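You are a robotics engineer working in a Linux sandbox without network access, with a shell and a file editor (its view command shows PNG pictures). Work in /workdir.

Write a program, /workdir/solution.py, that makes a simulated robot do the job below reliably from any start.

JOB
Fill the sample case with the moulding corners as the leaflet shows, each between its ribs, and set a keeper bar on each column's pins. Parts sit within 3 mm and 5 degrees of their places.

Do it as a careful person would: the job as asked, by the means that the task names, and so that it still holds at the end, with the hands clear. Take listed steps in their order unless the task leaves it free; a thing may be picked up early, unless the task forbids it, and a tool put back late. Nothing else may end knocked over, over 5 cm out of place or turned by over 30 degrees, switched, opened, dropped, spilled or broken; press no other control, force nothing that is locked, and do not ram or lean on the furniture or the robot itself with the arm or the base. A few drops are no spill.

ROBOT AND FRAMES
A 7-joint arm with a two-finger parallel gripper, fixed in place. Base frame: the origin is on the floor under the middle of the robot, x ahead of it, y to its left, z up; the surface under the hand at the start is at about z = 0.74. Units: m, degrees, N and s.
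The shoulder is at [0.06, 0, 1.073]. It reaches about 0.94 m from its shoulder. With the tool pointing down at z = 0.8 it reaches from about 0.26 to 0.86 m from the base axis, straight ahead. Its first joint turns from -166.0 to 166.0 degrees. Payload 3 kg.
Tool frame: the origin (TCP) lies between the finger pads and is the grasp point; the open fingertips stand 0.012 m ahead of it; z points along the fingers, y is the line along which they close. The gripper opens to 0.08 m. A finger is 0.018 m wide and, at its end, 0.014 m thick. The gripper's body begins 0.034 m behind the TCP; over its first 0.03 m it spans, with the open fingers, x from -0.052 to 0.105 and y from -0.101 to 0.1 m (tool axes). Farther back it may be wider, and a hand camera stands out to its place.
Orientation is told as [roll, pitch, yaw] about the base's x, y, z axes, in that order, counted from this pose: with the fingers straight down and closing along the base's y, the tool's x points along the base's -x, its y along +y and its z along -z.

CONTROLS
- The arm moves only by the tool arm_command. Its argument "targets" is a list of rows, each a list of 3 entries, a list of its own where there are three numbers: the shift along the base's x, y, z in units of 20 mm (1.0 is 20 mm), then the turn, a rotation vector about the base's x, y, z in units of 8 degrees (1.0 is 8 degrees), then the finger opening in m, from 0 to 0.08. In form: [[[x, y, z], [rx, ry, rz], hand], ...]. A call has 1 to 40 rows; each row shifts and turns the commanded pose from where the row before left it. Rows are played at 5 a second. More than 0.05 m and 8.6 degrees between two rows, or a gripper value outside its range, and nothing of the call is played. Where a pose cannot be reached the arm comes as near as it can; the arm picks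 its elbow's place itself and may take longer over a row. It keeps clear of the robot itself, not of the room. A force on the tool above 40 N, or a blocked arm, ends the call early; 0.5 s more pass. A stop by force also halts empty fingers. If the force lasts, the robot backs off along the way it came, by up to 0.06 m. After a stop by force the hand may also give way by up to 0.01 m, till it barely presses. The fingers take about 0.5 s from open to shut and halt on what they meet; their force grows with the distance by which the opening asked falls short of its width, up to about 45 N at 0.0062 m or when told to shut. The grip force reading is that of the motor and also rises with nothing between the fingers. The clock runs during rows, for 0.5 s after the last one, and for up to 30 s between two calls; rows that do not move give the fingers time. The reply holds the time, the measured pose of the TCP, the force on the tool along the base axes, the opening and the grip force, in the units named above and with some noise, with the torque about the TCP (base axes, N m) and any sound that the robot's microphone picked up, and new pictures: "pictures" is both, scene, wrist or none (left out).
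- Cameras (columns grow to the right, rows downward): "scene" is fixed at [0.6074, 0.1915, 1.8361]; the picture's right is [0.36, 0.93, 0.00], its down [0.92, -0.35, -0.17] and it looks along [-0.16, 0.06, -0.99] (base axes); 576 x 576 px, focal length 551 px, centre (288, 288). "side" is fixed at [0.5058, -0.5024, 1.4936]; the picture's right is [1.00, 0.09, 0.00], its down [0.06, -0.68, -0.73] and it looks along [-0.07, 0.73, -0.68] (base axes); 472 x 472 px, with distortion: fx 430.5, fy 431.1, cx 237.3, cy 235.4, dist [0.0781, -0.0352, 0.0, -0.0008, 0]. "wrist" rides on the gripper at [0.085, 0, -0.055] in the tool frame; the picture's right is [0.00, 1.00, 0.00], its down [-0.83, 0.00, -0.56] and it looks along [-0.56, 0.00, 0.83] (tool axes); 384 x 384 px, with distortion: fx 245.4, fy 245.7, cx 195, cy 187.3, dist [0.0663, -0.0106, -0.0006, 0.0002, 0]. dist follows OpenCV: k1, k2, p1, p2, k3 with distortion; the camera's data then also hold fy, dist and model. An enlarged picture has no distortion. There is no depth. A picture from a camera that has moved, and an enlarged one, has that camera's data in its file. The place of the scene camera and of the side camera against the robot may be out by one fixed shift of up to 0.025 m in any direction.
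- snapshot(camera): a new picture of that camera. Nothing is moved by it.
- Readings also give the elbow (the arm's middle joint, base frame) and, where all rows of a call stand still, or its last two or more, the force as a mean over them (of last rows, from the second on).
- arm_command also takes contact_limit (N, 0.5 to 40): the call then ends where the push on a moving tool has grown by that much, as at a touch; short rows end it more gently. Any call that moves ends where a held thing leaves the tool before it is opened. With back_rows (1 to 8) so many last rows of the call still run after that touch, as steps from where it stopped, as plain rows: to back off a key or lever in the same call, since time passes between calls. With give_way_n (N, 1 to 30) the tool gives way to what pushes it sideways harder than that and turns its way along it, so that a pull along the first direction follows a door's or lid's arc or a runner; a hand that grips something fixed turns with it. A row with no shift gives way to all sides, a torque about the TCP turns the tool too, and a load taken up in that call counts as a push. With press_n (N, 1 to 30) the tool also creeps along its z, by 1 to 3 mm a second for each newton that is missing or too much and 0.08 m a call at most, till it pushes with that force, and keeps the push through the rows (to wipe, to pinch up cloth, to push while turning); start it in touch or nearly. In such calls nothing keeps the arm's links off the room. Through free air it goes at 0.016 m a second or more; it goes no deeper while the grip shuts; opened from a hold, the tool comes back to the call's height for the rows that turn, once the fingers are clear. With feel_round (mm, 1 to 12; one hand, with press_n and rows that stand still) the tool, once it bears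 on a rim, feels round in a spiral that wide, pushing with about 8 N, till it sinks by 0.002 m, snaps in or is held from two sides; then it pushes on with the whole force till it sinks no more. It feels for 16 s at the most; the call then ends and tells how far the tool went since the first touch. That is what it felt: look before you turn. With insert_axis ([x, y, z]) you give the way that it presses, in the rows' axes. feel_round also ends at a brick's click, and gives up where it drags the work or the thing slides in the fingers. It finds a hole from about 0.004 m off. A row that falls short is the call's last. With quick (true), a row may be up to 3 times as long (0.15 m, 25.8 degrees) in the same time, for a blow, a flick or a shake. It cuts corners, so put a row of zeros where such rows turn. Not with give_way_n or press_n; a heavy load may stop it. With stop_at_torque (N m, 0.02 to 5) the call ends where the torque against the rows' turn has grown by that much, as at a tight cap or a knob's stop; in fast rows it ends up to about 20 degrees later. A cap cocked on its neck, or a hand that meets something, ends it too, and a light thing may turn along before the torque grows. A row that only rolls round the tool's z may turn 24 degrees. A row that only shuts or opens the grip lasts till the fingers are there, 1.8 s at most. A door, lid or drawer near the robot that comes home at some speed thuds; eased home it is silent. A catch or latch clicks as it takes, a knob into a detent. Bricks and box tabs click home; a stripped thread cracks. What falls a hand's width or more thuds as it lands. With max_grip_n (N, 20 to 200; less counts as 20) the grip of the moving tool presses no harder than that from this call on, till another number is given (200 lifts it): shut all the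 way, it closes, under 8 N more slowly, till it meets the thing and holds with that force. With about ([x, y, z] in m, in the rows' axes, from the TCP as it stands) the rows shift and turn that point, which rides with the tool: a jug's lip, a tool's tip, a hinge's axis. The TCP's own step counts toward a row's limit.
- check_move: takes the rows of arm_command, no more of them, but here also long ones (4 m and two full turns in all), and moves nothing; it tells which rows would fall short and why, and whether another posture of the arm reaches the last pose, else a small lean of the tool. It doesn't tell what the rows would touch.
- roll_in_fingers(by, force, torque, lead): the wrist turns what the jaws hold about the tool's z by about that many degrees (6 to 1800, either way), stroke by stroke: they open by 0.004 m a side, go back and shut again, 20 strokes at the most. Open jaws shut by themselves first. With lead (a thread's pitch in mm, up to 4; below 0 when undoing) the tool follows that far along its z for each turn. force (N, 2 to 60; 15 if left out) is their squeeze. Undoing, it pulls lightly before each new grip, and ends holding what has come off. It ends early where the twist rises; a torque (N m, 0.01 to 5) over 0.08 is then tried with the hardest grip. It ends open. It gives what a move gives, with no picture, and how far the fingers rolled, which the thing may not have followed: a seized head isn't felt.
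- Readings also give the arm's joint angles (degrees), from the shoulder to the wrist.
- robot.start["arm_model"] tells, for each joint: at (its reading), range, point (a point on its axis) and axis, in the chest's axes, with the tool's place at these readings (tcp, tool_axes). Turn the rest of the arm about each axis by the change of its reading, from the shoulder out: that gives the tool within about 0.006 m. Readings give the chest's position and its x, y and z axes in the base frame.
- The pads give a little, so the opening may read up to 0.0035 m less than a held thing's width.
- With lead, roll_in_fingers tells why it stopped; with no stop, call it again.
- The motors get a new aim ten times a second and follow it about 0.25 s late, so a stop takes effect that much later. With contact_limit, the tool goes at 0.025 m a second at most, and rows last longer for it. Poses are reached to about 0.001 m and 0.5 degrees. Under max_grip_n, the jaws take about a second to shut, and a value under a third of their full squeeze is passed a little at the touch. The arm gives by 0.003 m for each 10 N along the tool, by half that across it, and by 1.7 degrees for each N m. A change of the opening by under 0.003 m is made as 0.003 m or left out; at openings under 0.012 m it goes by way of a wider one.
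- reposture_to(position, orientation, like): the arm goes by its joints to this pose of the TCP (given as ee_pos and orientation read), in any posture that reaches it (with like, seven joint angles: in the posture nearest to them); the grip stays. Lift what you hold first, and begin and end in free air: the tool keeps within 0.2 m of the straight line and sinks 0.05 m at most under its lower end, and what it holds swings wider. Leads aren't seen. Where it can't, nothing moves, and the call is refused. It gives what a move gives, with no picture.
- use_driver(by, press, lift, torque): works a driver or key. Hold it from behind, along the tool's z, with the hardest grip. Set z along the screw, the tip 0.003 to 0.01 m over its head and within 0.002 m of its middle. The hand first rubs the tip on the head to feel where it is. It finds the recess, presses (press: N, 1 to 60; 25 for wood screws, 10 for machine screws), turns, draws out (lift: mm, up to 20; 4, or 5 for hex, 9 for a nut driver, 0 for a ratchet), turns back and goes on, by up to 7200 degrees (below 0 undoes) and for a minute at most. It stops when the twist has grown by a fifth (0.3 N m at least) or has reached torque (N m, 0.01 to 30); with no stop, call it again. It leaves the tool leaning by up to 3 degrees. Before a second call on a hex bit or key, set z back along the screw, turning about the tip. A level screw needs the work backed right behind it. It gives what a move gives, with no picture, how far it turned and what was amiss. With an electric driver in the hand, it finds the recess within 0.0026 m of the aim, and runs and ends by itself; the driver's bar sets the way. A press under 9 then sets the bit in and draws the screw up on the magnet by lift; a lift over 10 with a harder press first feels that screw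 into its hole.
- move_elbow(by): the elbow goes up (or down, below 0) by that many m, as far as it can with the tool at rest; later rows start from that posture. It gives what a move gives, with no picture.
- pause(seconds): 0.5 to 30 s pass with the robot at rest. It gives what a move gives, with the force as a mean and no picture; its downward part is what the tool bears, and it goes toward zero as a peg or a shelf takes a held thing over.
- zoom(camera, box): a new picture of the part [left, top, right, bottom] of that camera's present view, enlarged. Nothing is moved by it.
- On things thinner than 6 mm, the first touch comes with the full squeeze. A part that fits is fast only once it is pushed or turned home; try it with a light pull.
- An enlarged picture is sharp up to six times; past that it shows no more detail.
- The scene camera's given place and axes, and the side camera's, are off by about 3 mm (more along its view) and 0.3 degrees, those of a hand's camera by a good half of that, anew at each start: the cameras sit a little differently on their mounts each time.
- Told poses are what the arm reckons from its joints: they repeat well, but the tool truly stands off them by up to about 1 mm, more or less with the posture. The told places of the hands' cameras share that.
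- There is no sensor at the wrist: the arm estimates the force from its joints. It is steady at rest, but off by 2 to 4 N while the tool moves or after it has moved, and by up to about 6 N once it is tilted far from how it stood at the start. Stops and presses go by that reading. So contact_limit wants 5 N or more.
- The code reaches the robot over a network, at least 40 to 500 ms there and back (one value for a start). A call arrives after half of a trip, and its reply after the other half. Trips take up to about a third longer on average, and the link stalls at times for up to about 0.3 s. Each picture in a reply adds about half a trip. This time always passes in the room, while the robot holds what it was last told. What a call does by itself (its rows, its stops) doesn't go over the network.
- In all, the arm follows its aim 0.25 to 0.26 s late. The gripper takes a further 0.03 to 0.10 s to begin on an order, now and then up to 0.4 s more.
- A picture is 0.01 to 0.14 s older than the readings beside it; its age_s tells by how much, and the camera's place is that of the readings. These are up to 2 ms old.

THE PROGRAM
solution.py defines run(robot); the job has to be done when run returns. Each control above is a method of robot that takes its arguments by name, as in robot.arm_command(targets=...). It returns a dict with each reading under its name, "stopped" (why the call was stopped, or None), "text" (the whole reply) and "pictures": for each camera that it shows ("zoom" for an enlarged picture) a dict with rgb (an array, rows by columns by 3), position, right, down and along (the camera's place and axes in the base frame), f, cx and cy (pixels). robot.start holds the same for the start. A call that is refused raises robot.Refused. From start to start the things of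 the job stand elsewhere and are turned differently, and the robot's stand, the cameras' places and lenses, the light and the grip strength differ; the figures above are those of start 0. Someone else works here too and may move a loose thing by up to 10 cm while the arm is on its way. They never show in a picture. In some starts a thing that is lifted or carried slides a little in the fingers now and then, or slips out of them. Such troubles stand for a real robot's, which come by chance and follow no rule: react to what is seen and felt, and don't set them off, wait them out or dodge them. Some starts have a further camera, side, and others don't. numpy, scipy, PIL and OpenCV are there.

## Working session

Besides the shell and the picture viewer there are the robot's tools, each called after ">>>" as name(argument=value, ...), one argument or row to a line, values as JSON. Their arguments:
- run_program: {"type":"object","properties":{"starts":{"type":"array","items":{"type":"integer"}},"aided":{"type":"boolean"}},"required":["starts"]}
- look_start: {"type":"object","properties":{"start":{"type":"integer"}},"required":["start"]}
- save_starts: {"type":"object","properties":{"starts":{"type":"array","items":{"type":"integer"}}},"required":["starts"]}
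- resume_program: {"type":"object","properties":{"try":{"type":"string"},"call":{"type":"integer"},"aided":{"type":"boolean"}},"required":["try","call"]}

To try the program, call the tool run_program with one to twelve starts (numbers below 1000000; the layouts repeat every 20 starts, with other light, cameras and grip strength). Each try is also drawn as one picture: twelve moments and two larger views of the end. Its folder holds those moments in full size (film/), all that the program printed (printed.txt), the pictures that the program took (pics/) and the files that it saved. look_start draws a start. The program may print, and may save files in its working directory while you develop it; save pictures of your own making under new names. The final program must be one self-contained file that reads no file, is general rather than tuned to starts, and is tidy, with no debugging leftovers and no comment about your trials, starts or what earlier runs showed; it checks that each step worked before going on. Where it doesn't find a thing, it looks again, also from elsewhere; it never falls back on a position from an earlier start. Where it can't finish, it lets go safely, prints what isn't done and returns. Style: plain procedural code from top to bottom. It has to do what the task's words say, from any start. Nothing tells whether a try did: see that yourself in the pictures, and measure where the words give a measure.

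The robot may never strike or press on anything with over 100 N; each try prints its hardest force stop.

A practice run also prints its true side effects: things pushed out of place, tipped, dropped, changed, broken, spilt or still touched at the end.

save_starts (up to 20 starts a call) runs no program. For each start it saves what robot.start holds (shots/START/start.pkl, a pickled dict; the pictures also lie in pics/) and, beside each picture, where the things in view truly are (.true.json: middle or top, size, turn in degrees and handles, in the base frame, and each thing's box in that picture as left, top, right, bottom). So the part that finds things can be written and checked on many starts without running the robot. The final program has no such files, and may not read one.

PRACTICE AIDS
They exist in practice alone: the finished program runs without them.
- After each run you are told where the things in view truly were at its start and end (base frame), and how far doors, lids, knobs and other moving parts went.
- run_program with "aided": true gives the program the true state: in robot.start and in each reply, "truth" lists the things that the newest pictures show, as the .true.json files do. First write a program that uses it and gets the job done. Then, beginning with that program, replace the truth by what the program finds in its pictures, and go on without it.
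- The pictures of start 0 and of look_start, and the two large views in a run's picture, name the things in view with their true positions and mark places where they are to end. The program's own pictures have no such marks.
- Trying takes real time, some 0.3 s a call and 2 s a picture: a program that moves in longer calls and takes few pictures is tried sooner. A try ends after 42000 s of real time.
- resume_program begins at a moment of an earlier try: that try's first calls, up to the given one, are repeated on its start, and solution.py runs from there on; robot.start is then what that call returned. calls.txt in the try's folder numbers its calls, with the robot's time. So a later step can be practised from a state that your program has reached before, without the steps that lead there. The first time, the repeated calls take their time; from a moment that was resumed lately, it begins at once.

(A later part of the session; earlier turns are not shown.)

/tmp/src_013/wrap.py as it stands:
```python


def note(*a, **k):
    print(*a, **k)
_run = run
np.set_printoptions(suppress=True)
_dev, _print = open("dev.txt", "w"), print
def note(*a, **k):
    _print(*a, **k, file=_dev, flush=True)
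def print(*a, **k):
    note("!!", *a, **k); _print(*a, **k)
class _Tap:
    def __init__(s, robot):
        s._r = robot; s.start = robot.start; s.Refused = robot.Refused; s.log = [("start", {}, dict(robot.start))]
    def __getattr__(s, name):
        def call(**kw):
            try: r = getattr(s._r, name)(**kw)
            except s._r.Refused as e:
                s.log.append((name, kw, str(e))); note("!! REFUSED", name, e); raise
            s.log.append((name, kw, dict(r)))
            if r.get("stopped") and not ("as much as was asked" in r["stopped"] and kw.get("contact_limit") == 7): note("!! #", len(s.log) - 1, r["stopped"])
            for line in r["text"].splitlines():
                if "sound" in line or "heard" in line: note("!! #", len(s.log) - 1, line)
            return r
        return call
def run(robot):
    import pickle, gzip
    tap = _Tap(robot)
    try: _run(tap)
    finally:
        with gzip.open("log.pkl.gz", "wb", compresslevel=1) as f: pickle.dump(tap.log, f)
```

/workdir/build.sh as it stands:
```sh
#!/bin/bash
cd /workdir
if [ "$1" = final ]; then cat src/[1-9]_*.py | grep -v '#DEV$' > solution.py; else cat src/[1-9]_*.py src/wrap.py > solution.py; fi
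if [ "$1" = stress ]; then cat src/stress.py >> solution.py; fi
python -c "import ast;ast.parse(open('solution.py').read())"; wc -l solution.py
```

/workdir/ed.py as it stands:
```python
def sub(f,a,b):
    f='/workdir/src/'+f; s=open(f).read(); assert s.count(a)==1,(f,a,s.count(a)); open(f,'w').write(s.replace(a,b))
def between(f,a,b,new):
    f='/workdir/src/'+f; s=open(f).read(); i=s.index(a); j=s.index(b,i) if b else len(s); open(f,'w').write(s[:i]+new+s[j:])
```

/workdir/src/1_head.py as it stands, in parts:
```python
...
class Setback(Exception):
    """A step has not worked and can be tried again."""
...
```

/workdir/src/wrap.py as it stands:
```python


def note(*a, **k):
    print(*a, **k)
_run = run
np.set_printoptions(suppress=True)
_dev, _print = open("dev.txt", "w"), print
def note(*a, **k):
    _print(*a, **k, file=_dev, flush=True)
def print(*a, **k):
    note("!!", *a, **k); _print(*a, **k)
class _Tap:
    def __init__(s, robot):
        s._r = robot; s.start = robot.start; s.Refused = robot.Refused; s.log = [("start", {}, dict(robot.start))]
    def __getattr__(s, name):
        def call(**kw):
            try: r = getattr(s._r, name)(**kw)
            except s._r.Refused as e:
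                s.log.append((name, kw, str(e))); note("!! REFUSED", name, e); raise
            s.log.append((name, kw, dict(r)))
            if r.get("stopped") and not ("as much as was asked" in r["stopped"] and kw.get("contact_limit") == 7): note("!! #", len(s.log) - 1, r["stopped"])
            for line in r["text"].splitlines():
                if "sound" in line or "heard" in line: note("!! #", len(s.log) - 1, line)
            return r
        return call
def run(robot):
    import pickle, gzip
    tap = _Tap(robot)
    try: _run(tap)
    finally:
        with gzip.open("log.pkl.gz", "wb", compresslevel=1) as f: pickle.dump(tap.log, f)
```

>>> run_program(
  starts=[100,119],
  aided=true,
)

```text
start 100: the program ran to its end; ended at 27 s after 13 calls; force stops 0; side effects: none; picture: runs/021_start100/film.png
truly, at the start (base frame, m): flat black corner sample middle [0.231, 0.405, 0.76], turned -45.0 degrees; flat white corner sample middle [0.489, 0.032, 0.76], turned 135.0 degrees; flat gold corner sample middle [0.288, 0.462, 0.76], turned -45.0 degrees; flat red corner sample middle [0.547, 0.09, 0.76], turned -45.0 degrees; flat brown corner sample middle [0.27, 0.593, 0.76], turned -45.0 degrees; keeper bar middle [0.124, 0.565, 0.757], turned -45.0 degrees; round red corner sample middle [0.677, 0.072, 0.76], turned 135.0 degrees; round brown corner sample middle [0.174, 0.348, 0.76], turned -45.0 degrees; round black corner sample middle [0.659, 0.202, 0.76], turned -45.0 degrees; round gold corner sample middle [0.156, 0.479, 0.76], turned -45.0 degrees; round white corner sample middle [0.564, -0.042, 0.76], turned 135.0 degrees; keeper bar middle [0.697, -0.008, 0.757], turned -45.0 degrees; stepped white corner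 sample middle [0.212, 0.534, 0.76], turned -45.0 degrees; stepped gold corner sample middle [0.619, 0.014, 0.76], turned -45.0 degrees; stepped brown corner sample middle [0.342, 0.516, 0.76], turned -45.0 degrees; stepped black corner sample middle [0.101, 0.423, 0.76], turned 135.0 degrees
truly, at the end (base frame, m): flat black corner sample middle [0.231, 0.405, 0.76], turned -45.0 degrees; flat white corner sample middle [0.489, 0.032, 0.76], turned 135.0 degrees; flat gold corner sample middle [0.288, 0.462, 0.76], turned -45.0 degrees; flat red corner sample middle [0.547, 0.09, 0.76], turned -45.0 degrees; flat brown corner sample middle [0.27, 0.593, 0.76], turned -45.0 degrees; keeper bar middle [0.124, 0.565, 0.757], turned -45.0 degrees; round red corner sample middle [0.677, 0.072, 0.76], turned 135.0 degrees; round brown corner sample middle [0.174, 0.348, 0.76], turned -45.0 degrees; round black corner sample middle [0.659, 0.202, 0.76], turned -45.0 degrees; round gold corner sample middle [0.156, 0.479, 0.76], turned -45.0 degrees; round white corner sample middle [0.564, -0.042, 0.76], turned 135.0 degrees; keeper bar middle [0.697, -0.008, 0.757], turned -45.0 degrees; stepped white corner sample middle [0.212, 0.534, 0.76], turned -45.0 degrees; stepped gold corner sample middle [0.619, 0.014, 0.76], turned -45.0 degrees; stepped brown corner sample middle [0.342, 0.516, 0.76], turned -45.0 degrees; stepped black corner sample middle [0.101, 0.423, 0.76], turned 135.0 degrees
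[0.415 0.274 0.763] 45.22460858219187 11 [['black', 'white', 'gold', 'red', 'brown'], ['red', 'brown', 'black', 'gold', 'white'], ['white', 'gold', 'brown', 'black', 'red']]

start 119: the program ran to its end; ended at 26 s after 13 calls; force stops 0; side effects: none; picture: runs/021_start119/film.png
truly, at the start (base frame, m): flat black corner sample middle [0.6, 0.173, 0.76], turned -90.0 degrees; flat white corner sample middle [0.518, -0.273, 0.76], turned 90.0 degrees; flat gold corner sample middle [0.68, 0.173, 0.76], turned -90.0 degrees; flat red corner sample middle [0.6, -0.273, 0.76], turned -90.0 degrees; flat brown corner sample middle [0.76, 0.278, 0.76], turned -90.0 degrees; keeper bar middle [0.637, 0.362, 0.757], turned -90.0 degrees; round red corner sample middle [0.679, -0.378, 0.76], turned 90.0 degrees; round brown corner sample middle [0.519, 0.173, 0.76], turned -90.0 degrees; round black corner sample middle [0.759, -0.273, 0.76], turned -90.0 degrees; round gold corner sample middle [0.599, 0.278, 0.76], turned -90.0 degrees; round white corner sample middle [0.519, -0.378, 0.76], turned 90.0 degrees; keeper bar middle [0.637, -0.448, 0.757], turned -90.0 degrees; stepped white corner sample middle [0.677, 0.278, 0.76], turned -90.0 degrees; stepped gold corner sample middle [0.597, -0.378, 0.76], turned -90.0 degrees; stepped brown corner sample middle [0.757, 0.173, 0.76], turned -90.0 degrees; stepped black corner sample middle [0.521, 0.278, 0.76], turned 90.0 degrees
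truly, at the end (base frame, m): flat black corner sample middle [0.6, 0.173, 0.76], turned -90.0 degrees; flat white corner sample middle [0.518, -0.273, 0.76], turned 90.0 degrees; flat gold corner sample middle [0.68, 0.173, 0.76], turned -90.0 degrees; flat red corner sample middle [0.6, -0.273, 0.76], turned -90.0 degrees; flat brown corner sample middle [0.76, 0.278, 0.76], turned -90.0 degrees; keeper bar middle [0.637, 0.362, 0.757], turned -90.0 degrees; round red corner sample middle [0.679, -0.378, 0.76], turned 90.0 degrees; round brown corner sample middle [0.519, 0.173, 0.76], turned -90.0 degrees; round black corner sample middle [0.759, -0.273, 0.76], turned -90.0 degrees; round gold corner sample middle [0.599, 0.278, 0.76], turned -90.0 degrees; round white corner sample middle [0.519, -0.378, 0.76], turned 90.0 degrees; keeper bar middle [0.637, -0.448, 0.757], turned -90.0 degrees; stepped white corner sample middle [0.677, 0.278, 0.76], turned -90.0 degrees; stepped gold corner sample middle [0.597, -0.378, 0.76], turned -90.0 degrees; stepped brown corner sample middle [0.757, 0.173, 0.76], turned -90.0 degrees; stepped black corner sample middle [0.521, 0.278, 0.76], turned 90.0 degrees
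[ 0.637 -0.05   0.763] 0.00019556186593949686 11 [['black', 'white', 'gold', 'red', 'brown'], ['red', 'brown', 'black', 'gold', 'white'], ['white', 'gold', 'brown', 'black', 'red']]
```

```bash
cd /workdir && ./build.sh final && awk 'length>120{print FILENAME": "FNR": "length}' solution.py; grep -n -i -E 'dev|note\(|report\(|truth' solution.py; sed -n '/^def meshes_near/,$p' solution.py
```

```text
1102 solution.py
solution.py: 742: 123
def meshes_near(job, point, but):
    """The meshes of the things round a point, which may hide something there."""
    return [mesh_of(other) for other in job.things if other is not but and not other.lost
            and (other.kind == "bar" or norm(middle_of(other.kind, other.at) - point) < 0.16)]


def guesses(job, views, things, middle, halves, levels):
    """Rough poses for those things that are lost, from the colours in a part of the case frame at these heights."""
    lost = [thing for thing in things if thing.lost]
    for level, colour in product(levels if views else (), {thing.colour for thing in lost}):
        points = grid((*middle[:2], level), *halves)
        plan = colour_plan(views, apply(job.case, points + (0, 0, 0.01)), colour, job.things)
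        plan[(points[..., 0] > 0.21) & (points[..., 1] > -0.24)] = 0  # the leaflet and the carton
        spots = spot_bars(plan, points) if colour == "wood" else spot_corners(plan, points)
        for thing, spot in product(lost, spots[:7]):
            if thing.colour == colour:
                yield thing, job.case @ spot @ pose(-footprint(thing.kind).mean(0))


def identify(job, views, candidates, tumbled, least=GOOD_MATCH):
    """Fit the lost things from these rough poses and note each where its shape and colour match best."""
    slack, reaches, slants = (5, 5, 1, 1, 1, 5), (6, 5, 4, 3, 2, 2, 1.5, 1.5), [0]
    if tumbled:
        slack, reaches, slants = (15, 15, 15, 25, 25, 20), (14, 12, 10, 8, 6, 5, 4, 3, 2, 1.5), [0, -18, 18]
    fits = []
    for (thing, rough), pitch, roll in product(candidates, slants, slants):
        middle = SHAPES[thing.kind].middle
        guess = rough @ pose(middle, 0, pitch, roll) @ pose(-middle)
        if thing.kind != "bar" or pitch == 0:
            blockers = meshes_near(job, guess[:3, 3], thing)
            fits.append((*fit(views, thing.kind, guess, slack, reaches, blockers=blockers), thing))
    for at, match, thing in sorted(fits, key=lambda entry: -entry[1]):
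        if thing.lost and match > least + 0.15 * (thing.kind == "bar"):  # any straight edge half matches a bar
            if colour_plan(views, apply(at, [spine(thing.kind)]), thing.colour, job.things).mean() > 0.16:
                backward = thing.kind == "bar" and at[:3, 0] @ job.case[:3, 0] < 0
                thing.at, thing.lost = at @ pose(yaw=180 * backward), False


def survey(job, turn):
    """Look over the mat for the lost things; from the second turn on also round it and from other sides."""
    places = [(-0.09, 0.3), (0.02, 0.3), (0.13, 0.3), (0.13, -0.3), (0.02, -0.3), (-0.09, -0.3)]
    if turn:
        places = [(x * sign, y) for y, sign in ((0.42, 1), (0.22, -1), (0, 1), (-0.22, -1), (-0.42, 1))
                  for x in (-0.13, 0, 0.13)]
    views = look_at(job, *[((x, y, 0), 0.24, (0, 35, -35)[turn % 3], 15) for x, y in places])
    candidates = guesses(job, views, job.things, (0, 0), (0.31, 0.6), LEVELS if turn else [MAT_Z])
    identify(job, views, candidates, tumbled=turn > 0)


def search(job, thing):
    """Find a thing again: round the place where it was last, then everywhere."""
    thing.lost = True
    if thing.at is not None:
        middle = middle_of(thing.kind, inv(job.case) @ thing.at) * (1, 1, 0)
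        if thing.kind == "bar":
            sights = [(middle + (x, 0, 0), 0.25, yaw, 15) for x, yaw in ((-0.1, -35), (-0.06, 35), (0.1, 35), (0.14, -35))]
        else:
            sights = [(middle, 0.22, yaw, 10) for yaw in (-55, 15, 85)]
        views = look_at(job, *sights)
        candidates = [(thing, thing.at), *guesses(job, views, job.things, middle, (0.26, 0.2), LEVELS)]
        identify(job, views, candidates, tumbled=True)
    for turn in (1, 2, 3):
        if thing.lost:
            survey(job, turn)
    if thing.lost:
        raise Unfinished(f"the {thing.name} is nowhere to be seen")


# ---------------------------------------------------------------- choosing a grip

def grips(kind):
    """Tool poses in the thing's frame, each with a cost. The camera should overlook the point or a hole."""
    w = WIDTH[kind]
    if kind == "bar":
        holds = [(100 * abs(u - 0.073) + yaw / 180, (end * u, 0, 0.0145), yaw)
                 for u in (0.073, 0.06, 0.1) for end, yaw in ((-1, 0), (1, 180))]
    else:
        holds = [(300 * abs(u - 0.042) + flip / 60, position, yaw + flip)
                 for u, flip in product((0.042, 0.047, 0.052, 0.037), (0, 180))
                 for position, yaw in (((u, w / 2, 0.0175), 0), ((w / 2, u, 0.0175), 90))]
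    for (cost, position, yaw), lean in product(holds, range(-35, 21, 5)):
        yield cost + abs(lean) / 5, raised(pose(position, yaw, lean), 0.00012 * abs(lean)) @ TOOL_DOWN


def finger_room(job, tool, kind, obstacles):
    """How far each finger can stand off the thing at this pose; below zero where the hand does not fit."""
    if not (reachable(job, tool) and reachable(job, at_height(job, tool, TRAVEL)) and clear_of_backdrop(job, tool)):
        return -1
    if apply(inv(job.case) @ tool, HAND_POINTS)[:, 2].min() < 0.005:
        return -1
    local = apply(inv(tool), obstacles)
    if any(((local > low) & (local < high)).all(1).any() for low, high in HAND_BOXES + [[-0.002], [0.002]]):
        return -1
    _, y, z = local[(abs(local[:, 0]) < 0.011) & (local[:, 2] < 0.0105)].T
    thickness = np.interp(z, (-0.034, -0.007, 0.012), (0.028, 0.017, 0.014))
    return np.min(abs(y) - thickness - WIDTH[kind] / 2, initial=0.02)


def cramp(job, tool, room):
    """The cost of a pose that folds the arm tightly or leaves the fingers little room."""
    return 150 * max(0, 0.25 - span(job, tool)) + 600 * max(0, 0.006 - room)


def obstacles_for(job, thing):
    """Points on the case's ribs, walls and pins and on the other things."""
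    case = SHAPES["case"].points
    others = [apply(other.at, SHAPES[other.kind].points[::2]) for other in job.things
              if other is not thing and not other.lost]
    return np.concatenate([apply(job.case, case[case[:, 2] > 0.005]), *others])


def free_places(job, thing):
    """Poses on the mat, beside the case, where the thing can be set down for a new grip."""
    crowd = cKDTree(obstacles_for(job, thing)[:, :2])
    yaw, xs = (0, [0]) if thing.kind == "bar" else (135, np.arange(-0.09, 0.14, 0.02))
    places = [job.case @ pose((x, side * y, MAT_Z), yaw) for x, y, side in product(xs, (0.223, 0.275, 0.328), (1, -1))]
    places = [at for at in places if crowd.query(apply(at, SHAPES[thing.kind].points)[:, :2])[0].min() > 0.012]
    return sorted(places, key=lambda at: norm(at[:3, 3] - job.tool[:3, 3]) + 2 * abs(norm(at[:2, 3]) - 0.55))


def choose_grip(job, thing, goals):
    """The best grip, the opening to come down with and the first of the goals that can be served; or None."""
    obstacles = obstacles_for(job, thing)
    outline = apply(thing.at, footprint(thing.kind))
    ground = grid((*outline.mean(0)[:2], outline[:, 2].min()), 0.11, 0.11, 0.004).reshape(-1, 3)
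    picks = []
    for cost, grip in grips(thing.kind):
        tool = thing.at @ grip
        # The jaws right a thing that lies on a slant, so the hand need not roll all the way with it.
        roll = roll_of(tool)
        for share in (0, 0.5, 1) if abs(roll) > 3 else (0,):
            righted = grip @ pose(roll=share * roll)
            room = finger_room(job, thing.at @ righted, thing.kind, np.r_[obstacles, ground])
            if room > 0.002:
                cost += cramp(job, tool, room - 0.005) + share * abs(roll) / 5
                cost += 4 * sum(np.allclose(righted[:3, 3], other[:3, 3], atol=0.003) for other in thing.failed)
                picks.append((cost, grip, righted, room))
                break
    for goal in goals:
        options = [(cost + cramp(job, goal @ grip, room_there), righted, room) for cost, grip, righted, room in picks
                   if (room_there := finger_room(job, goal @ grip, thing.kind, obstacles)) > 0.003]
        if options:
            _, grip, room = min(options, key=lambda option: option[0])
            return grip, WIDTH[thing.kind] + np.clip(room, 0.004, 0.018), goal
    return None


# ---------------------------------------------------------------- picking and placing

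def holding(job):
    return job.opening == 0 and job.width > 0.005


def pick(job, thing, goals):
    """Look at the thing from close by and take it. Returns the goal to bring it to."""
    unwind(job)
    for _ in range(4):
        expected, choice = thing.at, choose_grip(job, thing, goals)
        if not choice:
            raise Setback("the hand finds no room to take it")
        grip, opening, goal = choice
        if not move(job, at_height(job, expected @ grip, TRAVEL), step=0.035, opening=opening):
            raise Setback("the hand did not get over it")
        views, thing.lost = [look(job)], True
        middle = middle_of(thing.kind, inv(job.case) @ expected)
        candidates = [(thing, expected), *guesses(job, views, [thing], middle, (0.1, 0.1), middle[2:])]
        identify(job, views, candidates, tumbled=False, least=FAIR_MATCH)
        if thing.lost:
            raise Setback("it is no longer where it was")
        if norm((thing.at @ grip - expected @ grip)[:3, 3]) < 0.004 and angle_between(thing.at, expected) < 4:
            break
    else:
        raise Setback("it is somewhere else at every look")

    tool = thing.at @ grip
    if move(job, raised(tool, 0.014), step=0.005, contact_limit=8):
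        move(job, tool, step=0.002, contact_limit=8)
    if norm((job.tool - tool)[:3, 3]) > 0.003:
        thing.failed.append(grip)
        raise Setback("the fingers met something on the way down")
    if norm((job.tool - tool)[:2, 3]) > 0.0006:
        move(job, tool, contact_limit=8)
    job.held = thing
    job.grip = job.planned = grip @ pose(roll=roll_of(grip))
    move(job, opening=0)
    if not -0.003 < job.width - WIDTH[thing.kind] < 0.0015:
        thing.failed.append(grip)
        felt_width = job.width
        move(job, opening=max(opening, job.width + 0.006))
        raise Setback(f"the jaws closed to {1000 * felt_width:.0f} mm")
    thing.at = job.tool @ inv(job.grip)
    return goal


def see_grip(job, thing, view):
    """Measure how the thing sits in the fingers: it may have slid along or down them, or tipped."""
    changes = [*product(np.linspace(-0.06, 0.06, 21), [0], [0]),
               *product((-0.005, 0, 0.005), (0, 0.005), range(-64, 9, 8))]
    slid = [job.tool @ pose((slide, 0, PAD + sink), pitch=tip) @ pose((0, 0, -PAD)) @ inv(job.planned)
            for slide, sink, tip in changes]
    at, match = follow([view], thing.kind, job.tool @ inv(job.grip), slid, (5, 0.7, 3, 2, 5, 1), pivot=job.tool)
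    if match < FAIR_MATCH:
        raise Setback("it cannot be made out in the fingers")
    thing.at, job.grip = at, inv(at) @ job.tool
    if angle_between(job.grip, job.planned) > 12 or norm((job.grip - job.planned)[:3, 3]) > 0.005:
        raise Setback("it has slid too far in the fingers")


def low_way(job, thing, goal, clearance):
    """Tool poses over here and over the goal, between which the hand and its load just clear everything."""
    ends = [at_height(job, tool, 0) for tool in (job.aim, goal)]
    way = [inv(job.case) @ tool for tool in ends + straight_line(job, *ends, 0.01)]
    load = np.r_[apply(inv(job.grip), SHAPES[thing.kind].points[::3]), finger_faces(job.width)[:, 0]]
    swept = np.concatenate([apply(tool, load) for tool in way])
    below = apply(inv(job.case), obstacles_for(job, thing))
    pairs = cKDTree(below[:, :2]).sparse_distance_matrix(cKDTree(swept[:, :2]), 0.01, output_type="ndarray")
    height = max(np.max(below[pairs["i"], 2] - swept[pairs["j"], 2], initial=0), WALL_TOP - swept[:, 2].min(),
                 PIN_TOP - min(apply(tool, HAND_POINTS)[:, 2].min() for tool in way))
    return [raised(tool, height + clearance) for tool in ends]


def carry(job, thing, *tools, step=0.005, contact_limit=8):
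    """Move the hand with the thing through these poses, stopping at a touch. Returns whether it got there."""
    arrived = move(job, *tools, step=step, contact_limit=contact_limit)
    thing.at = job.tool @ inv(job.grip)
    if not holding(job):
        raise Setback("it slipped out of the fingers")
    return arrived


def bring_over(job, thing, goal):
    """Carry the thing over this pose, low so that it cannot fall far, and check the grip. Returns the view."""
    arrived = carry(job, thing, *low_way(job, thing, goal @ job.grip, 0.008), step=0.01, contact_limit=10)
    view = look(job)
    see_grip(job, thing, view)
    if not arrived:
        raise Setback("it met something on the way")
    return view


def steer(job, thing, goal):
    """Ease the held thing down to this pose in short moves, each making up for the last one's error."""
    for above in [0.002] + [0] * 7:
        carry(job, thing, raised(goal, above) @ job.grip)
        if not above and mismatch(thing.kind, thing.at, goal, axes=2) < 0.0008:
            return


def place(job, thing, goal):
    """Lift the held thing, bring it in from the side, line it up by sight, lower it till it bears and let go."""
    bring_over(job, thing, thing.at)
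    here, there = (inv(job.case) @ thing.at)[1, 3], (inv(job.case) @ goal)[1, 3]
    entry = pose(job.case[:3, 1] * (np.clip(here, -0.2, 0.2) - there)) @ goal
    if abs(there) < 0.15 and reachable(job, entry @ job.grip):
        bring_over(job, thing, entry)
    for _ in range(4):
        view = bring_over(job, thing, goal)
        covered = [mesh_of(thing), *meshes_near(job, job.tool[:3, 3], thing)]
        case, match = fit([view], "case", job.case, (1.5, 1.5, 1, 0.01, 0.01, 0.2), (4, 3, 2, 1.5),
                          pivot=goal, blockers=covered)
        target = case @ inv(job.case) @ goal if match > FAIR_MATCH else goal
        steer(job, thing, at_height(job, target, PIN_TOP + 0.004 if thing.kind == "bar" else RIB_TOP + 0.002))
        carry(job, thing, raised(target, -0.0015) @ job.grip, step=0.001, contact_limit=7)
        if thing.at[2, 3] < target[2, 3] + 0.0035:
            move(job, opening=WIDTH[thing.kind] + 0.006)
            thing.at = target
            return
    raise Setback("it does not go down into its place")


def put_aside(job):
    """Lower whatever is still in the fingers onto a free place, as level as the hand allows, and let go."""
    thing = job.held
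    if holding(job):
        obstacles, places = obstacles_for(job, thing), free_places(job, thing)
        for lean, at in product(sorted(range(-70, 71, 10), key=abs), places):
            tool = at @ job.grip @ pose(pitch=lean)
            if finger_room(job, tool, thing.kind, obstacles) > 0.005:
                move(job, *low_way(job, thing, tool, 0.02), step=0.01, contact_limit=10)
                break
        thing.at = job.tool @ inv(job.grip)
    if holding(job):
        move(job, at_height(job, job.aim, MAT_Z + 0.011), step=0.003, contact_limit=7)
        thing.at = job.tool @ inv(job.grip)
        move(job, opening=job.width + 0.008)
    rise(job)


def seated(job, thing):
    return not thing.lost and mismatch(thing.kind, thing.at, job.case @ thing.seat) < 0.003


def confirm(job, things, views):
    """Measure where these things lie, starting from where they were; those that are not there are lost."""
    for thing in things:
        thing.at, match = follow(views, thing.kind, thing.at, [thing.at, raised(thing.at, 0.005)],
                                 (5, 5, 8, 10, 10, 6), blockers=meshes_near(job, thing.at[:3, 3], thing))
        thing.lost = match < FAIR_MATCH


def transfer(job, thing, goals):
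    """Take the thing to the first of these poses that the hand can serve, and see where it comes to lie."""
    try:
        place(job, thing, pick(job, thing, goals))
        rise(job)
        confirm(job, [thing], [look(job)])
    except Setback as setback:
        print(f"{thing.name}: {setback}")
        put_aside(job)
        thing.lost = True
    if not seated(job, thing):
        search(job, thing)


def make_room(job, thing):
    """Move the nearest loose neighbour that the hand can take well away from the thing."""
    tree = cKDTree(apply(thing.at, SHAPES[thing.kind].points))

    def gap(other, at):
        return tree.query(apply(at, SHAPES[other.kind].points))[0].min()

    near = [other for other in job.things
            if other is not thing and not other.lost and not seated(job, other) and gap(other, other.at) < 0.025]
    for other in sorted(near, key=lambda other: gap(other, other.at)):
        places = [at for at in free_places(job, other) if gap(other, at) > 0.03]
        if choose_grip(job, other, places):
            transfer(job, other, places)
            break
    search(job, thing)


def install(job, thing):
    """Get one thing onto its seat, if need be by way of a free place, starting over whenever a step fails."""
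    for attempt in range(12):
        if seated(job, thing):
            return
        if attempt % 4 == 3:  # its neighbours may have been moved
            for other in job.things:
                other.lost = not seated(job, other)
            survey(job, 0)
        if thing.lost:
            search(job, thing)
        goals = [job.case @ thing.seat] + free_places(job, thing)
        nearer = [other for other in job.things
                  if other.kind == thing.kind and other.seat[0, 3] < thing.seat[0, 3] and seated(job, other)]
        if nearer:  # a column leaves the fingers room only when it is filled from its far end
            transfer(job, nearer[-1], free_places(job, nearer[-1]))
        elif choose_grip(job, thing, goals):
            transfer(job, thing, goals)
        else:
            make_room(job, thing)
    if not seated(job, thing):
        raise Unfinished(f"the {thing.name} could not be seated")


def inspect(job, things):
    """Look over the whole case, and more closely where in doubt. Returns whether these things are seated."""
    confirm(job, things, look_at(job, *[((x, y, 0), 0.2, yaw, 10) for x, y, yaw in (
        (-0.08, -0.05, 30), (0.08, -0.06, 0), (0.08, 0.06, 0), (-0.08, 0.05, -30))]))
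    for thing in things:
        if not seated(job, thing):
            search(job, thing)
    return all(seated(job, thing) for thing in things)


def install_all(job, things):
    """Seat these things in their order, then look over the case and redo what is not right."""
    for _ in range(3):
        for thing in things:
            install(job, thing)
        if inspect(job, things):
            return
    raise Unfinished("not everything stays in its place")


# ---------------------------------------------------------------- the job

def begin(robot):
    """What the steps share: the robot, the arm's measures, the last reading and what has been found."""
    model = robot.start["arm_model"]
    joints = np.array(model["point"])
    job = SimpleNamespace(robot=robot, opening=OPEN, held=None, grip=None, planned=None,
                          mount=np.eye(4), balance=1, case=None, things=[],
                          shoulder=robot.start["chest position"] + joints[1],
                          arm_length=norm(joints[3] - joints[1]) + norm(joints[5] - joints[3]),
                          wrist=np.array(model["tool_axes"]) @ (joints[5] - model["tcp"]))
    take_reading(job, robot.start)
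    job.aim = job.tool
    return job


def run(robot):
    job = begin(robot)
    home = job.tool
    try:
        calibrate(job, locate_case(job))
        corners = [SimpleNamespace(name=f"{profile} {colour} corner", kind=profile, colour=colour,
                                   seat=slot(column, row), at=None, lost=True, failed=[])
                   for column, (profile, colours) in enumerate(zip(PROFILES, read_leaflet(job)))
                   for row, colour in enumerate(colours)]
        bars = [SimpleNamespace(name=f"keeper bar for the {profile} column", kind="bar", colour="wood",
                                seat=pose((0, (1 - column) * COLUMN_PITCH, POST_TOP)), at=None, lost=True, failed=[])
                for column, profile in enumerate(PROFILES)]
        job.things = corners + bars
        survey(job, 0)
        install_all(job, corners)
        install_all(job, bars)
        if not inspect(job, corners):
            raise Unfinished("a corner has shifted under its keeper bar")
        move(job, raised(job.tool, 0.05), home)
        print("Done: the 15 corners and the 3 keeper bars are in place.")
    except (Unfinished, robot.Refused) as reason:
        left = [thing.name for thing in job.things if not seated(job, thing)] if job.things else ["everything"]
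        print(f"Stopped: {reason}. Not in place: {', '.join(left) or 'nothing'}.")
        if job.held:
            put_aside(job)
```

```bash
cd /workdir && python - <<'EOF'
from ed import *
sub('4_finding.py','''            sights = [(middle + (x, 0, 0), 0.25, yaw, 15) for x, yaw in ((-0.1, -35), (-0.06, 35), (0.1, 35), (0.14, -35))]
''','''            sights = [(middle + (x, 0, 0), 0.25, yaw, 15)
                      for x, yaw in ((-0.1, -35), (-0.06, 35), (0.1, 35), (0.14, -35))]
''')
sub('6_job.py','''            raise Setback("the hand did not get over it")
''','''            thing.failed.append(grip)
            raise Setback("the hand did not get over it")
''')
EOF
./build.sh
```

```text
1154 solution.py
```

>>> run_program(
  starts=[40,41,46,48,51,52,53,54],
  aided=true,
)

```text
start 40: the program ran to its end; ended at 820 s after 372 calls; force stops 0; side effects: none; picture: runs/022_start40/film.png
truly, at the start (base frame, m): flat black corner sample middle [0.231, 0.405, 0.76], turned -45.0 degrees; flat white corner sample middle [0.489, 0.032, 0.76], turned 135.0 degrees; flat gold corner sample middle [0.288, 0.462, 0.76], turned -45.0 degrees; flat red corner sample middle [0.547, 0.09, 0.76], turned -45.0 degrees; flat brown corner sample middle [0.27, 0.593, 0.76], turned -45.0 degrees; keeper bar middle [0.124, 0.565, 0.757], turned -45.0 degrees; round red corner sample middle [0.677, 0.072, 0.76], turned 135.0 degrees; round brown corner sample middle [0.174, 0.348, 0.76], turned -45.0 degrees; round black corner sample middle [0.659, 0.202, 0.76], turned -45.0 degrees; round gold corner sample middle [0.156, 0.479, 0.76], turned -45.0 degrees; round white corner sample middle [0.564, -0.042, 0.76], turned 135.0 degrees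; keeper bar middle [0.697, -0.008, 0.757], turned -45.0 degrees; stepped white corner sample middle [0.212, 0.534, 0.76], turned -45.0 degrees; stepped gold corner sample middle [0.619, 0.014, 0.76], turned -45.0 degrees; stepped brown corner sample middle [0.342, 0.516, 0.76], turned -45.0 degrees; stepped black corner sample middle [0.101, 0.423, 0.76], turned 135.0 degrees
truly, at the end (base frame, m): flat black corner sample middle [0.413, 0.414, 0.77], turned -45.0 degrees; flat white corner sample middle [0.379, 0.379, 0.77], turned -45.0 degrees; flat gold corner sample middle [0.345, 0.345, 0.77], turned -46.0 degrees; flat red corner sample middle [0.312, 0.311, 0.77], turned -45.0 degrees; flat brown corner sample middle [0.277, 0.277, 0.77], turned -45.0 degrees; keeper bar middle [0.344, 0.344, 0.785], turned -45.0 degrees; round red corner sample middle [0.483, 0.341, 0.77], turned -45.0 degrees; round brown corner sample middle [0.449, 0.308, 0.77], turned -45.0 degrees; round black corner sample middle [0.415, 0.274, 0.77], turned -45.0 degrees; round gold corner sample middle [0.381, 0.24, 0.77], turned -45.0 degrees; round white corner sample middle [0.347, 0.206, 0.77], turned -45.0 degrees; keeper bar middle [0.415, 0.274, 0.785], turned -45.0 degrees; stepped white corner sample middle [0.552, 0.269, 0.77], turned -45.0 degrees; stepped gold corner sample middle [0.519, 0.235, 0.77], turned -45.0 degrees; stepped brown corner sample middle [0.485, 0.201, 0.77], turned -45.0 degrees; stepped black corner sample middle [0.45, 0.168, 0.77], turned -45.0 degrees
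Done: the 15 corners and the 3 keeper bars are in place.

start 41: the program ran to its end; ended at 1026 s after 410 calls; force stops 0; side effects: none; picture: runs/022_start41/film.png
truly, at the start (base frame, m): flat black corner sample middle [0.196, 0.441, 0.76], turned -45.0 degrees; flat white corner sample middle [0.453, 0.067, 0.76], turned 135.0 degrees; flat gold corner sample middle [0.253, 0.497, 0.76], turned -45.0 degrees; flat red corner sample middle [0.511, 0.125, 0.76], turned -45.0 degrees; flat brown corner sample middle [0.235, 0.628, 0.76], turned -45.0 degrees; keeper bar middle [0.088, 0.6, 0.757], turned -45.0 degrees; round red corner sample middle [0.642, 0.107, 0.76], turned 135.0 degrees; round brown corner sample middle [0.138, 0.383, 0.76], turned -45.0 degrees; round black corner sample middle [0.623, 0.237, 0.76], turned -45.0 degrees; round gold corner sample middle [0.121, 0.514, 0.76], turned -45.0 degrees; round white corner sample middle [0.528, -0.006, 0.76], turned 135.0 degrees; keeper bar middle [0.661, 0.028, 0.757], turned -45.0 degrees; stepped white corner sample middle [0.176, 0.569, 0.76], turned -45.0 degrees; stepped gold corner sample middle [0.584, 0.049, 0.76], turned -45.0 degrees; stepped brown corner sample middle [0.307, 0.552, 0.76], turned -45.0 degrees; stepped black corner sample middle [0.066, 0.459, 0.76], turned 135.0 degrees
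truly, at the end (base frame, m): flat black corner sample middle [0.377, 0.449, 0.77], turned -45.0 degrees; flat white corner sample middle [0.344, 0.414, 0.77], turned -45.0 degrees; flat gold corner sample middle [0.311, 0.38, 0.77], turned -45.0 degrees; flat red corner sample middle [0.276, 0.346, 0.77], turned -45.0 degrees; flat brown corner sample middle [0.242, 0.313, 0.77], turned -45.0 degrees; keeper bar middle [0.309, 0.379, 0.785], turned -45.0 degrees; round red corner sample middle [0.447, 0.376, 0.77], turned -45.0 degrees; round brown corner sample middle [0.414, 0.343, 0.77], turned -45.0 degrees; round black corner sample middle [0.379, 0.309, 0.77], turned -45.0 degrees; round gold corner sample middle [0.345, 0.275, 0.77], turned -45.0 degrees; round white corner sample middle [0.311, 0.241, 0.77], turned -45.0 degrees; keeper bar middle [0.379, 0.309, 0.785], turned -45.0 degrees; stepped white corner sample middle [0.517, 0.305, 0.77], turned -45.0 degrees; stepped gold corner sample middle [0.483, 0.271, 0.77], turned -45.0 degrees; stepped brown corner sample middle [0.449, 0.237, 0.77], turned -45.0 degrees; stepped black corner sample middle [0.416, 0.203, 0.77], turned -45.0 degrees
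round black corner: the jaws closed to 0 mm
stepped white corner: it slipped out of the fingers
Done: the 15 corners and the 3 keeper bars are in place.

start 46: the program ran to its end; ended at 960 s after 387 calls; force stops 0; side effects: none; picture: runs/022_start46/film.png
truly, at the start (base frame, m): flat black corner sample middle [0.231, 0.405, 0.76], turned -45.0 degrees; flat white corner sample middle [0.489, 0.032, 0.76], turned 135.0 degrees; flat gold corner sample middle [0.288, 0.462, 0.76], turned -45.0 degrees; flat red corner sample middle [0.547, 0.09, 0.76], turned -45.0 degrees; flat brown corner sample middle [0.27, 0.593, 0.76], turned -45.0 degrees; keeper bar middle [0.124, 0.565, 0.757], turned -45.0 degrees; round red corner sample middle [0.677, 0.072, 0.76], turned 135.0 degrees; round brown corner sample middle [0.174, 0.348, 0.76], turned -45.0 degrees; round black corner sample middle [0.659, 0.202, 0.76], turned -45.0 degrees; round gold corner sample middle [0.156, 0.479, 0.76], turned -45.0 degrees; round white corner sample middle [0.564, -0.042, 0.76], turned 135.0 degrees; keeper bar middle [0.697, -0.008, 0.757], turned -45.0 degrees; stepped white corner sample middle [0.212, 0.534, 0.76], turned -45.0 degrees; stepped gold corner sample middle [0.619, 0.014, 0.76], turned -45.0 degrees; stepped brown corner sample middle [0.342, 0.516, 0.76], turned -45.0 degrees; stepped black corner sample middle [0.101, 0.423, 0.76], turned 135.0 degrees
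truly, at the end (base frame, m): flat black corner sample middle [0.413, 0.413, 0.77], turned -45.0 degrees; flat white corner sample middle [0.379, 0.379, 0.77], turned -45.0 degrees; flat gold corner sample middle [0.345, 0.345, 0.77], turned -45.0 degrees; flat red corner sample middle [0.311, 0.312, 0.77], turned -45.0 degrees; flat brown corner sample middle [0.278, 0.277, 0.77], turned -45.0 degrees; keeper bar middle [0.344, 0.344, 0.785], turned -45.0 degrees; round red corner sample middle [0.483, 0.342, 0.77], turned -45.0 degrees; round brown corner sample middle [0.449, 0.307, 0.77], turned -45.0 degrees; round black corner sample middle [0.415, 0.274, 0.77], turned -45.0 degrees; round gold corner sample middle [0.381, 0.239, 0.77], turned -45.0 degrees; round white corner sample middle [0.346, 0.205, 0.77], turned -45.0 degrees; keeper bar middle [0.415, 0.274, 0.785], turned -45.0 degrees; stepped white corner sample middle [0.552, 0.269, 0.77], turned -45.0 degrees; stepped gold corner sample middle [0.519, 0.236, 0.77], turned -45.0 degrees; stepped brown corner sample middle [0.484, 0.201, 0.77], turned -45.0 degrees; stepped black corner sample middle [0.452, 0.167, 0.77], turned -45.0 degrees
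round brown corner: the fingers met something on the way down
Done: the 15 corners and the 3 keeper bars are in place.

start 48: the program ran to its end; ended at 1110 s after 464 calls; force stops 0; side effects: none; picture: runs/022_start48/film.png
truly, at the start (base frame, m): flat black corner sample middle [0.196, 0.582, 0.76], turned -45.0 degrees; flat white corner sample middle [0.453, 0.209, 0.76], turned 135.0 degrees; flat gold corner sample middle [0.253, 0.639, 0.76], turned -45.0 degrees; flat red corner sample middle [0.511, 0.267, 0.76], turned -45.0 degrees; flat brown corner sample middle [0.235, 0.769, 0.76], turned -45.0 degrees; keeper bar middle [0.088, 0.742, 0.757], turned -45.0 degrees; round red corner sample middle [0.642, 0.248, 0.76], turned 135.0 degrees; round brown corner sample middle [0.138, 0.524, 0.76], turned -45.0 degrees; round black corner sample middle [0.65, 0.37, 0.76], turned -155.0 degrees; round gold corner sample middle [0.121, 0.655, 0.76], turned -45.0 degrees; round white corner sample middle [0.528, 0.135, 0.76], turned 135.0 degrees; keeper bar middle [0.661, 0.169, 0.757], turned -45.0 degrees; stepped white corner sample middle [0.176, 0.711, 0.76], turned -45.0 degrees; stepped gold corner sample middle [0.584, 0.19, 0.76], turned -45.0 degrees; stepped brown corner sample middle [0.307, 0.693, 0.76], turned -45.0 degrees; stepped black corner sample middle [0.066, 0.6, 0.76], turned 135.0 degrees
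truly, at the end (base frame, m): flat black corner sample middle [0.378, 0.59, 0.77], turned -46.0 degrees; flat white corner sample middle [0.343, 0.556, 0.77], turned -44.0 degrees; flat gold corner sample middle [0.311, 0.522, 0.77], turned -45.0 degrees; flat red corner sample middle [0.276, 0.488, 0.77], turned -46.0 degrees; flat brown corner sample middle [0.243, 0.453, 0.77], turned -45.0 degrees; keeper bar middle [0.31, 0.522, 0.785], turned -45.0 degrees; round red corner sample middle [0.447, 0.518, 0.77], turned -45.0 degrees; round brown corner sample middle [0.413, 0.484, 0.77], turned -45.0 degrees; round black corner sample middle [0.38, 0.451, 0.77], turned -45.0 degrees; round gold corner sample middle [0.346, 0.416, 0.77], turned -44.0 degrees; round white corner sample middle [0.312, 0.383, 0.77], turned -45.0 degrees; keeper bar middle [0.379, 0.45, 0.785], turned -45.0 degrees; stepped white corner sample middle [0.517, 0.446, 0.77], turned -45.0 degrees; stepped gold corner sample middle [0.483, 0.412, 0.77], turned -45.0 degrees; stepped brown corner sample middle [0.449, 0.378, 0.77], turned -45.0 degrees; stepped black corner sample middle [0.416, 0.345, 0.77], turned -45.0 degrees
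flat black corner: it has slid too far in the fingers
round brown corner: it slipped out of the fingers
stepped black corner: it has slid too far in the fingers
keeper bar for the flat column: it slipped out of the fingers
keeper bar for the flat column: the fingers met something on the way down
Done: the 15 corners and the 3 keeper bars are in place.

start 51: the program ran to its end; ended at 854 s after 373 calls; force stops 0; side effects: none; picture: runs/022_start51/film.png
truly, at the start (base frame, m): flat black corner sample middle [0.231, 0.476, 0.76], turned -45.0 degrees; flat white corner sample middle [0.476, 0.096, 0.76], turned -125.0 degrees; flat gold corner sample middle [0.288, 0.533, 0.76], turned -45.0 degrees; flat red corner sample middle [0.547, 0.161, 0.76], turned -45.0 degrees; flat brown corner sample middle [0.27, 0.663, 0.76], turned -45.0 degrees; keeper bar middle [0.124, 0.636, 0.757], turned -45.0 degrees; round red corner sample middle [0.677, 0.142, 0.76], turned 135.0 degrees; round brown corner sample middle [0.174, 0.418, 0.76], turned -45.0 degrees; round black corner sample middle [0.659, 0.273, 0.76], turned -45.0 degrees; round gold corner sample middle [0.156, 0.549, 0.76], turned -45.0 degrees; round white corner sample middle [0.564, 0.029, 0.76], turned 135.0 degrees; keeper bar middle [0.697, 0.063, 0.757], turned -45.0 degrees; stepped white corner sample middle [0.212, 0.605, 0.76], turned -45.0 degrees; stepped gold corner sample middle [0.619, 0.084, 0.76], turned -45.0 degrees; stepped brown corner sample middle [0.342, 0.587, 0.76], turned -45.0 degrees; stepped black corner sample middle [0.101, 0.494, 0.76], turned 135.0 degrees
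truly, at the end (base frame, m): flat black corner sample middle [0.413, 0.483, 0.77], turned -46.0 degrees; flat white corner sample middle [0.379, 0.449, 0.77], turned -45.0 degrees; flat gold corner sample middle [0.345, 0.415, 0.77], turned -46.0 degrees; flat red corner sample middle [0.312, 0.382, 0.77], turned -45.0 degrees; flat brown corner sample middle [0.278, 0.348, 0.77], turned -45.0 degrees; keeper bar middle [0.344, 0.414, 0.785], turned -45.0 degrees; round red corner sample middle [0.482, 0.411, 0.77], turned -45.0 degrees; round brown corner sample middle [0.448, 0.378, 0.77], turned -45.0 degrees; round black corner sample middle [0.414, 0.344, 0.77], turned -45.0 degrees; round gold corner sample middle [0.381, 0.309, 0.77], turned -45.0 degrees; round white corner sample middle [0.347, 0.275, 0.77], turned -46.0 degrees; keeper bar middle [0.415, 0.344, 0.785], turned -45.0 degrees; stepped white corner sample middle [0.552, 0.34, 0.77], turned -45.0 degrees; stepped gold corner sample middle [0.518, 0.306, 0.77], turned -45.0 degrees; stepped brown corner sample middle [0.485, 0.271, 0.77], turned -45.0 degrees; stepped black corner sample middle [0.45, 0.238, 0.77], turned -45.0 degrees
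Done: the 15 corners and the 3 keeper bars are in place.

start 52: the program ran to its end; ended at 972 s after 384 calls; force stops 0; side effects: none; picture: runs/022_start52/film.png
truly, at the start (base frame, m): flat black corner sample middle [0.231, 0.405, 0.76], turned -45.0 degrees; flat white corner sample middle [0.489, 0.032, 0.76], turned 135.0 degrees; flat gold corner sample middle [0.288, 0.462, 0.76], turned -45.0 degrees; flat red corner sample middle [0.547, 0.09, 0.76], turned -45.0 degrees; flat brown corner sample middle [0.27, 0.593, 0.76], turned -45.0 degrees; keeper bar middle [0.124, 0.565, 0.757], turned -45.0 degrees; round red corner sample middle [0.677, 0.072, 0.76], turned 135.0 degrees; round brown corner sample middle [0.174, 0.348, 0.76], turned -45.0 degrees; round black corner sample middle [0.69, 0.187, 0.76], turned -56.0 degrees; round gold corner sample middle [0.156, 0.479, 0.76], turned -45.0 degrees; round white corner sample middle [0.564, -0.042, 0.76], turned 135.0 degrees; keeper bar middle [0.697, -0.008, 0.757], turned -45.0 degrees; stepped white corner sample middle [0.212, 0.534, 0.76], turned -45.0 degrees; stepped gold corner sample middle [0.619, 0.014, 0.76], turned -45.0 degrees; stepped brown corner sample middle [0.342, 0.516, 0.76], turned -45.0 degrees; stepped black corner sample middle [0.101, 0.423, 0.76], turned 135.0 degrees
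truly, at the end (base frame, m): flat black corner sample middle [0.413, 0.413, 0.77], turned -45.0 degrees; flat white corner sample middle [0.378, 0.38, 0.77], turned -45.0 degrees; flat gold corner sample middle [0.345, 0.345, 0.77], turned -46.0 degrees; flat red corner sample middle [0.312, 0.311, 0.77], turned -45.0 degrees; flat brown corner sample middle [0.277, 0.276, 0.77], turned -45.0 degrees; keeper bar middle [0.344, 0.344, 0.785], turned -45.0 degrees; round red corner sample middle [0.482, 0.341, 0.77], turned -45.0 degrees; round brown corner sample middle [0.449, 0.307, 0.77], turned -45.0 degrees; round black corner sample middle [0.415, 0.273, 0.77], turned -45.0 degrees; round gold corner sample middle [0.381, 0.24, 0.77], turned -45.0 degrees; round white corner sample middle [0.347, 0.205, 0.77], turned -44.0 degrees; keeper bar middle [0.415, 0.274, 0.785], turned -45.0 degrees; stepped white corner sample middle [0.552, 0.27, 0.77], turned -45.0 degrees; stepped gold corner sample middle [0.519, 0.236, 0.77], turned -45.0 degrees; stepped brown corner sample middle [0.485, 0.202, 0.77], turned -45.0 degrees; stepped black corner sample middle [0.451, 0.168, 0.77], turned -45.0 degrees
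Done: the 15 corners and the 3 keeper bars are in place.

start 53: the program ran to its end; ended at 884 s after 391 calls; force stops 0; side effects: none; picture: runs/022_start53/film.png
truly, at the start (base frame, m): flat black corner sample middle [0.4, 0.223, 0.76], turned -90.0 degrees; flat white corner sample middle [0.318, -0.223, 0.76], turned 90.0 degrees; flat gold corner sample middle [0.48, 0.223, 0.76], turned -90.0 degrees; flat red corner sample middle [0.4, -0.223, 0.76], turned -90.0 degrees; flat brown corner sample middle [0.56, 0.328, 0.76], turned -90.0 degrees; keeper bar middle [0.437, 0.412, 0.757], turned -90.0 degrees; round red corner sample middle [0.479, -0.328, 0.76], turned 90.0 degrees; round brown corner sample middle [0.319, 0.223, 0.76], turned -90.0 degrees; round black corner sample middle [0.559, -0.223, 0.76], turned -90.0 degrees; round gold corner sample middle [0.399, 0.328, 0.76], turned -90.0 degrees; round white corner sample middle [0.319, -0.328, 0.76], turned 90.0 degrees; keeper bar middle [0.437, -0.398, 0.757], turned -90.0 degrees; stepped white corner sample middle [0.477, 0.328, 0.76], turned -90.0 degrees; stepped gold corner sample middle [0.397, -0.328, 0.76], turned -90.0 degrees; stepped brown corner sample middle [0.557, 0.223, 0.76], turned -90.0 degrees; stepped black corner sample middle [0.321, 0.328, 0.76], turned 90.0 degrees
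truly, at the end (base frame, m): flat black corner sample middle [0.533, 0.099, 0.77], turned -90.0 degrees; flat white corner sample middle [0.485, 0.1, 0.77], turned -90.0 degrees; flat gold corner sample middle [0.437, 0.099, 0.77], turned -90.0 degrees; flat red corner sample middle [0.389, 0.099, 0.77], turned -90.0 degrees; flat brown corner sample middle [0.342, 0.099, 0.77], turned -90.0 degrees; keeper bar middle [0.437, 0.1, 0.785], turned -90.0 degrees; round red corner sample middle [0.532, -0.001, 0.77], turned -90.0 degrees; round brown corner sample middle [0.483, 0.0, 0.77], turned -90.0 degrees; round black corner sample middle [0.436, -0.001, 0.77], turned -90.0 degrees; round gold corner sample middle [0.388, 0.0, 0.77], turned -90.0 degrees; round white corner sample middle [0.34, 0.0, 0.77], turned -90.0 degrees; keeper bar middle [0.437, 0.0, 0.785], turned -90.0 degrees; stepped white corner sample middle [0.532, -0.101, 0.77], turned -90.0 degrees; stepped gold corner sample middle [0.483, -0.101, 0.77], turned -90.0 degrees; stepped brown corner sample middle [0.434, -0.101, 0.77], turned -90.0 degrees; stepped black corner sample middle [0.387, -0.101, 0.77], turned -90.0 degrees
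round red corner: the jaws closed to 0 mm
Done: the 15 corners and the 3 keeper bars are in place.

start 54: the program ran to its end; ended at 876 s after 401 calls; force stops 0; side effects: none; picture: runs/022_start54/film.png
truly, at the start (base frame, m): flat black corner sample middle [0.6, 0.173, 0.76], turned -90.0 degrees; flat white corner sample middle [0.509, -0.268, 0.76], turned 164.0 degrees; flat gold corner sample middle [0.68, 0.173, 0.76], turned -90.0 degrees; flat red corner sample middle [0.6, -0.273, 0.76], turned -90.0 degrees; flat brown corner sample middle [0.76, 0.278, 0.76], turned -90.0 degrees; keeper bar middle [0.637, 0.362, 0.757], turned -90.0 degrees; round red corner sample middle [0.689, -0.376, 0.76], turned 3.0 degrees; round brown corner sample middle [0.519, 0.173, 0.76], turned -90.0 degrees; round black corner sample middle [0.759, -0.273, 0.76], turned -90.0 degrees; round gold corner sample middle [0.599, 0.278, 0.76], turned -90.0 degrees; round white corner sample middle [0.519, -0.378, 0.76], turned 90.0 degrees; keeper bar middle [0.637, -0.448, 0.757], turned -90.0 degrees; stepped white corner sample middle [0.677, 0.278, 0.76], turned -90.0 degrees; stepped gold corner sample middle [0.597, -0.378, 0.76], turned -90.0 degrees; stepped brown corner sample middle [0.757, 0.173, 0.76], turned -90.0 degrees; stepped black corner sample middle [0.521, 0.278, 0.76], turned 90.0 degrees
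truly, at the end (base frame, m): flat black corner sample middle [0.734, 0.05, 0.77], turned -90.0 degrees; flat white corner sample middle [0.685, 0.049, 0.77], turned -90.0 degrees; flat gold corner sample middle [0.638, 0.05, 0.77], turned -90.0 degrees; flat red corner sample middle [0.59, 0.05, 0.77], turned -90.0 degrees; flat brown corner sample middle [0.542, 0.05, 0.77], turned -90.0 degrees; keeper bar middle [0.637, 0.05, 0.785], turned -90.0 degrees; round red corner sample middle [0.732, -0.05, 0.77], turned -90.0 degrees; round brown corner sample middle [0.685, -0.05, 0.77], turned -90.0 degrees; round black corner sample middle [0.636, -0.05, 0.77], turned -90.0 degrees; round gold corner sample middle [0.589, -0.05, 0.77], turned -90.0 degrees; round white corner sample middle [0.541, -0.05, 0.77], turned -90.0 degrees; keeper bar middle [0.637, -0.05, 0.785], turned -90.0 degrees; stepped white corner sample middle [0.731, -0.15, 0.77], turned -90.0 degrees; stepped gold corner sample middle [0.683, -0.15, 0.77], turned -90.0 degrees; stepped brown corner sample middle [0.636, -0.15, 0.77], turned -90.0 degrees; stepped black corner sample middle [0.588, -0.15, 0.77], turned -90.0 degrees
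round white corner: it slipped out of the fingers
stepped gold corner: it slipped out of the fingers
Done: the 15 corners and the 3 keeper bars are in place.
```

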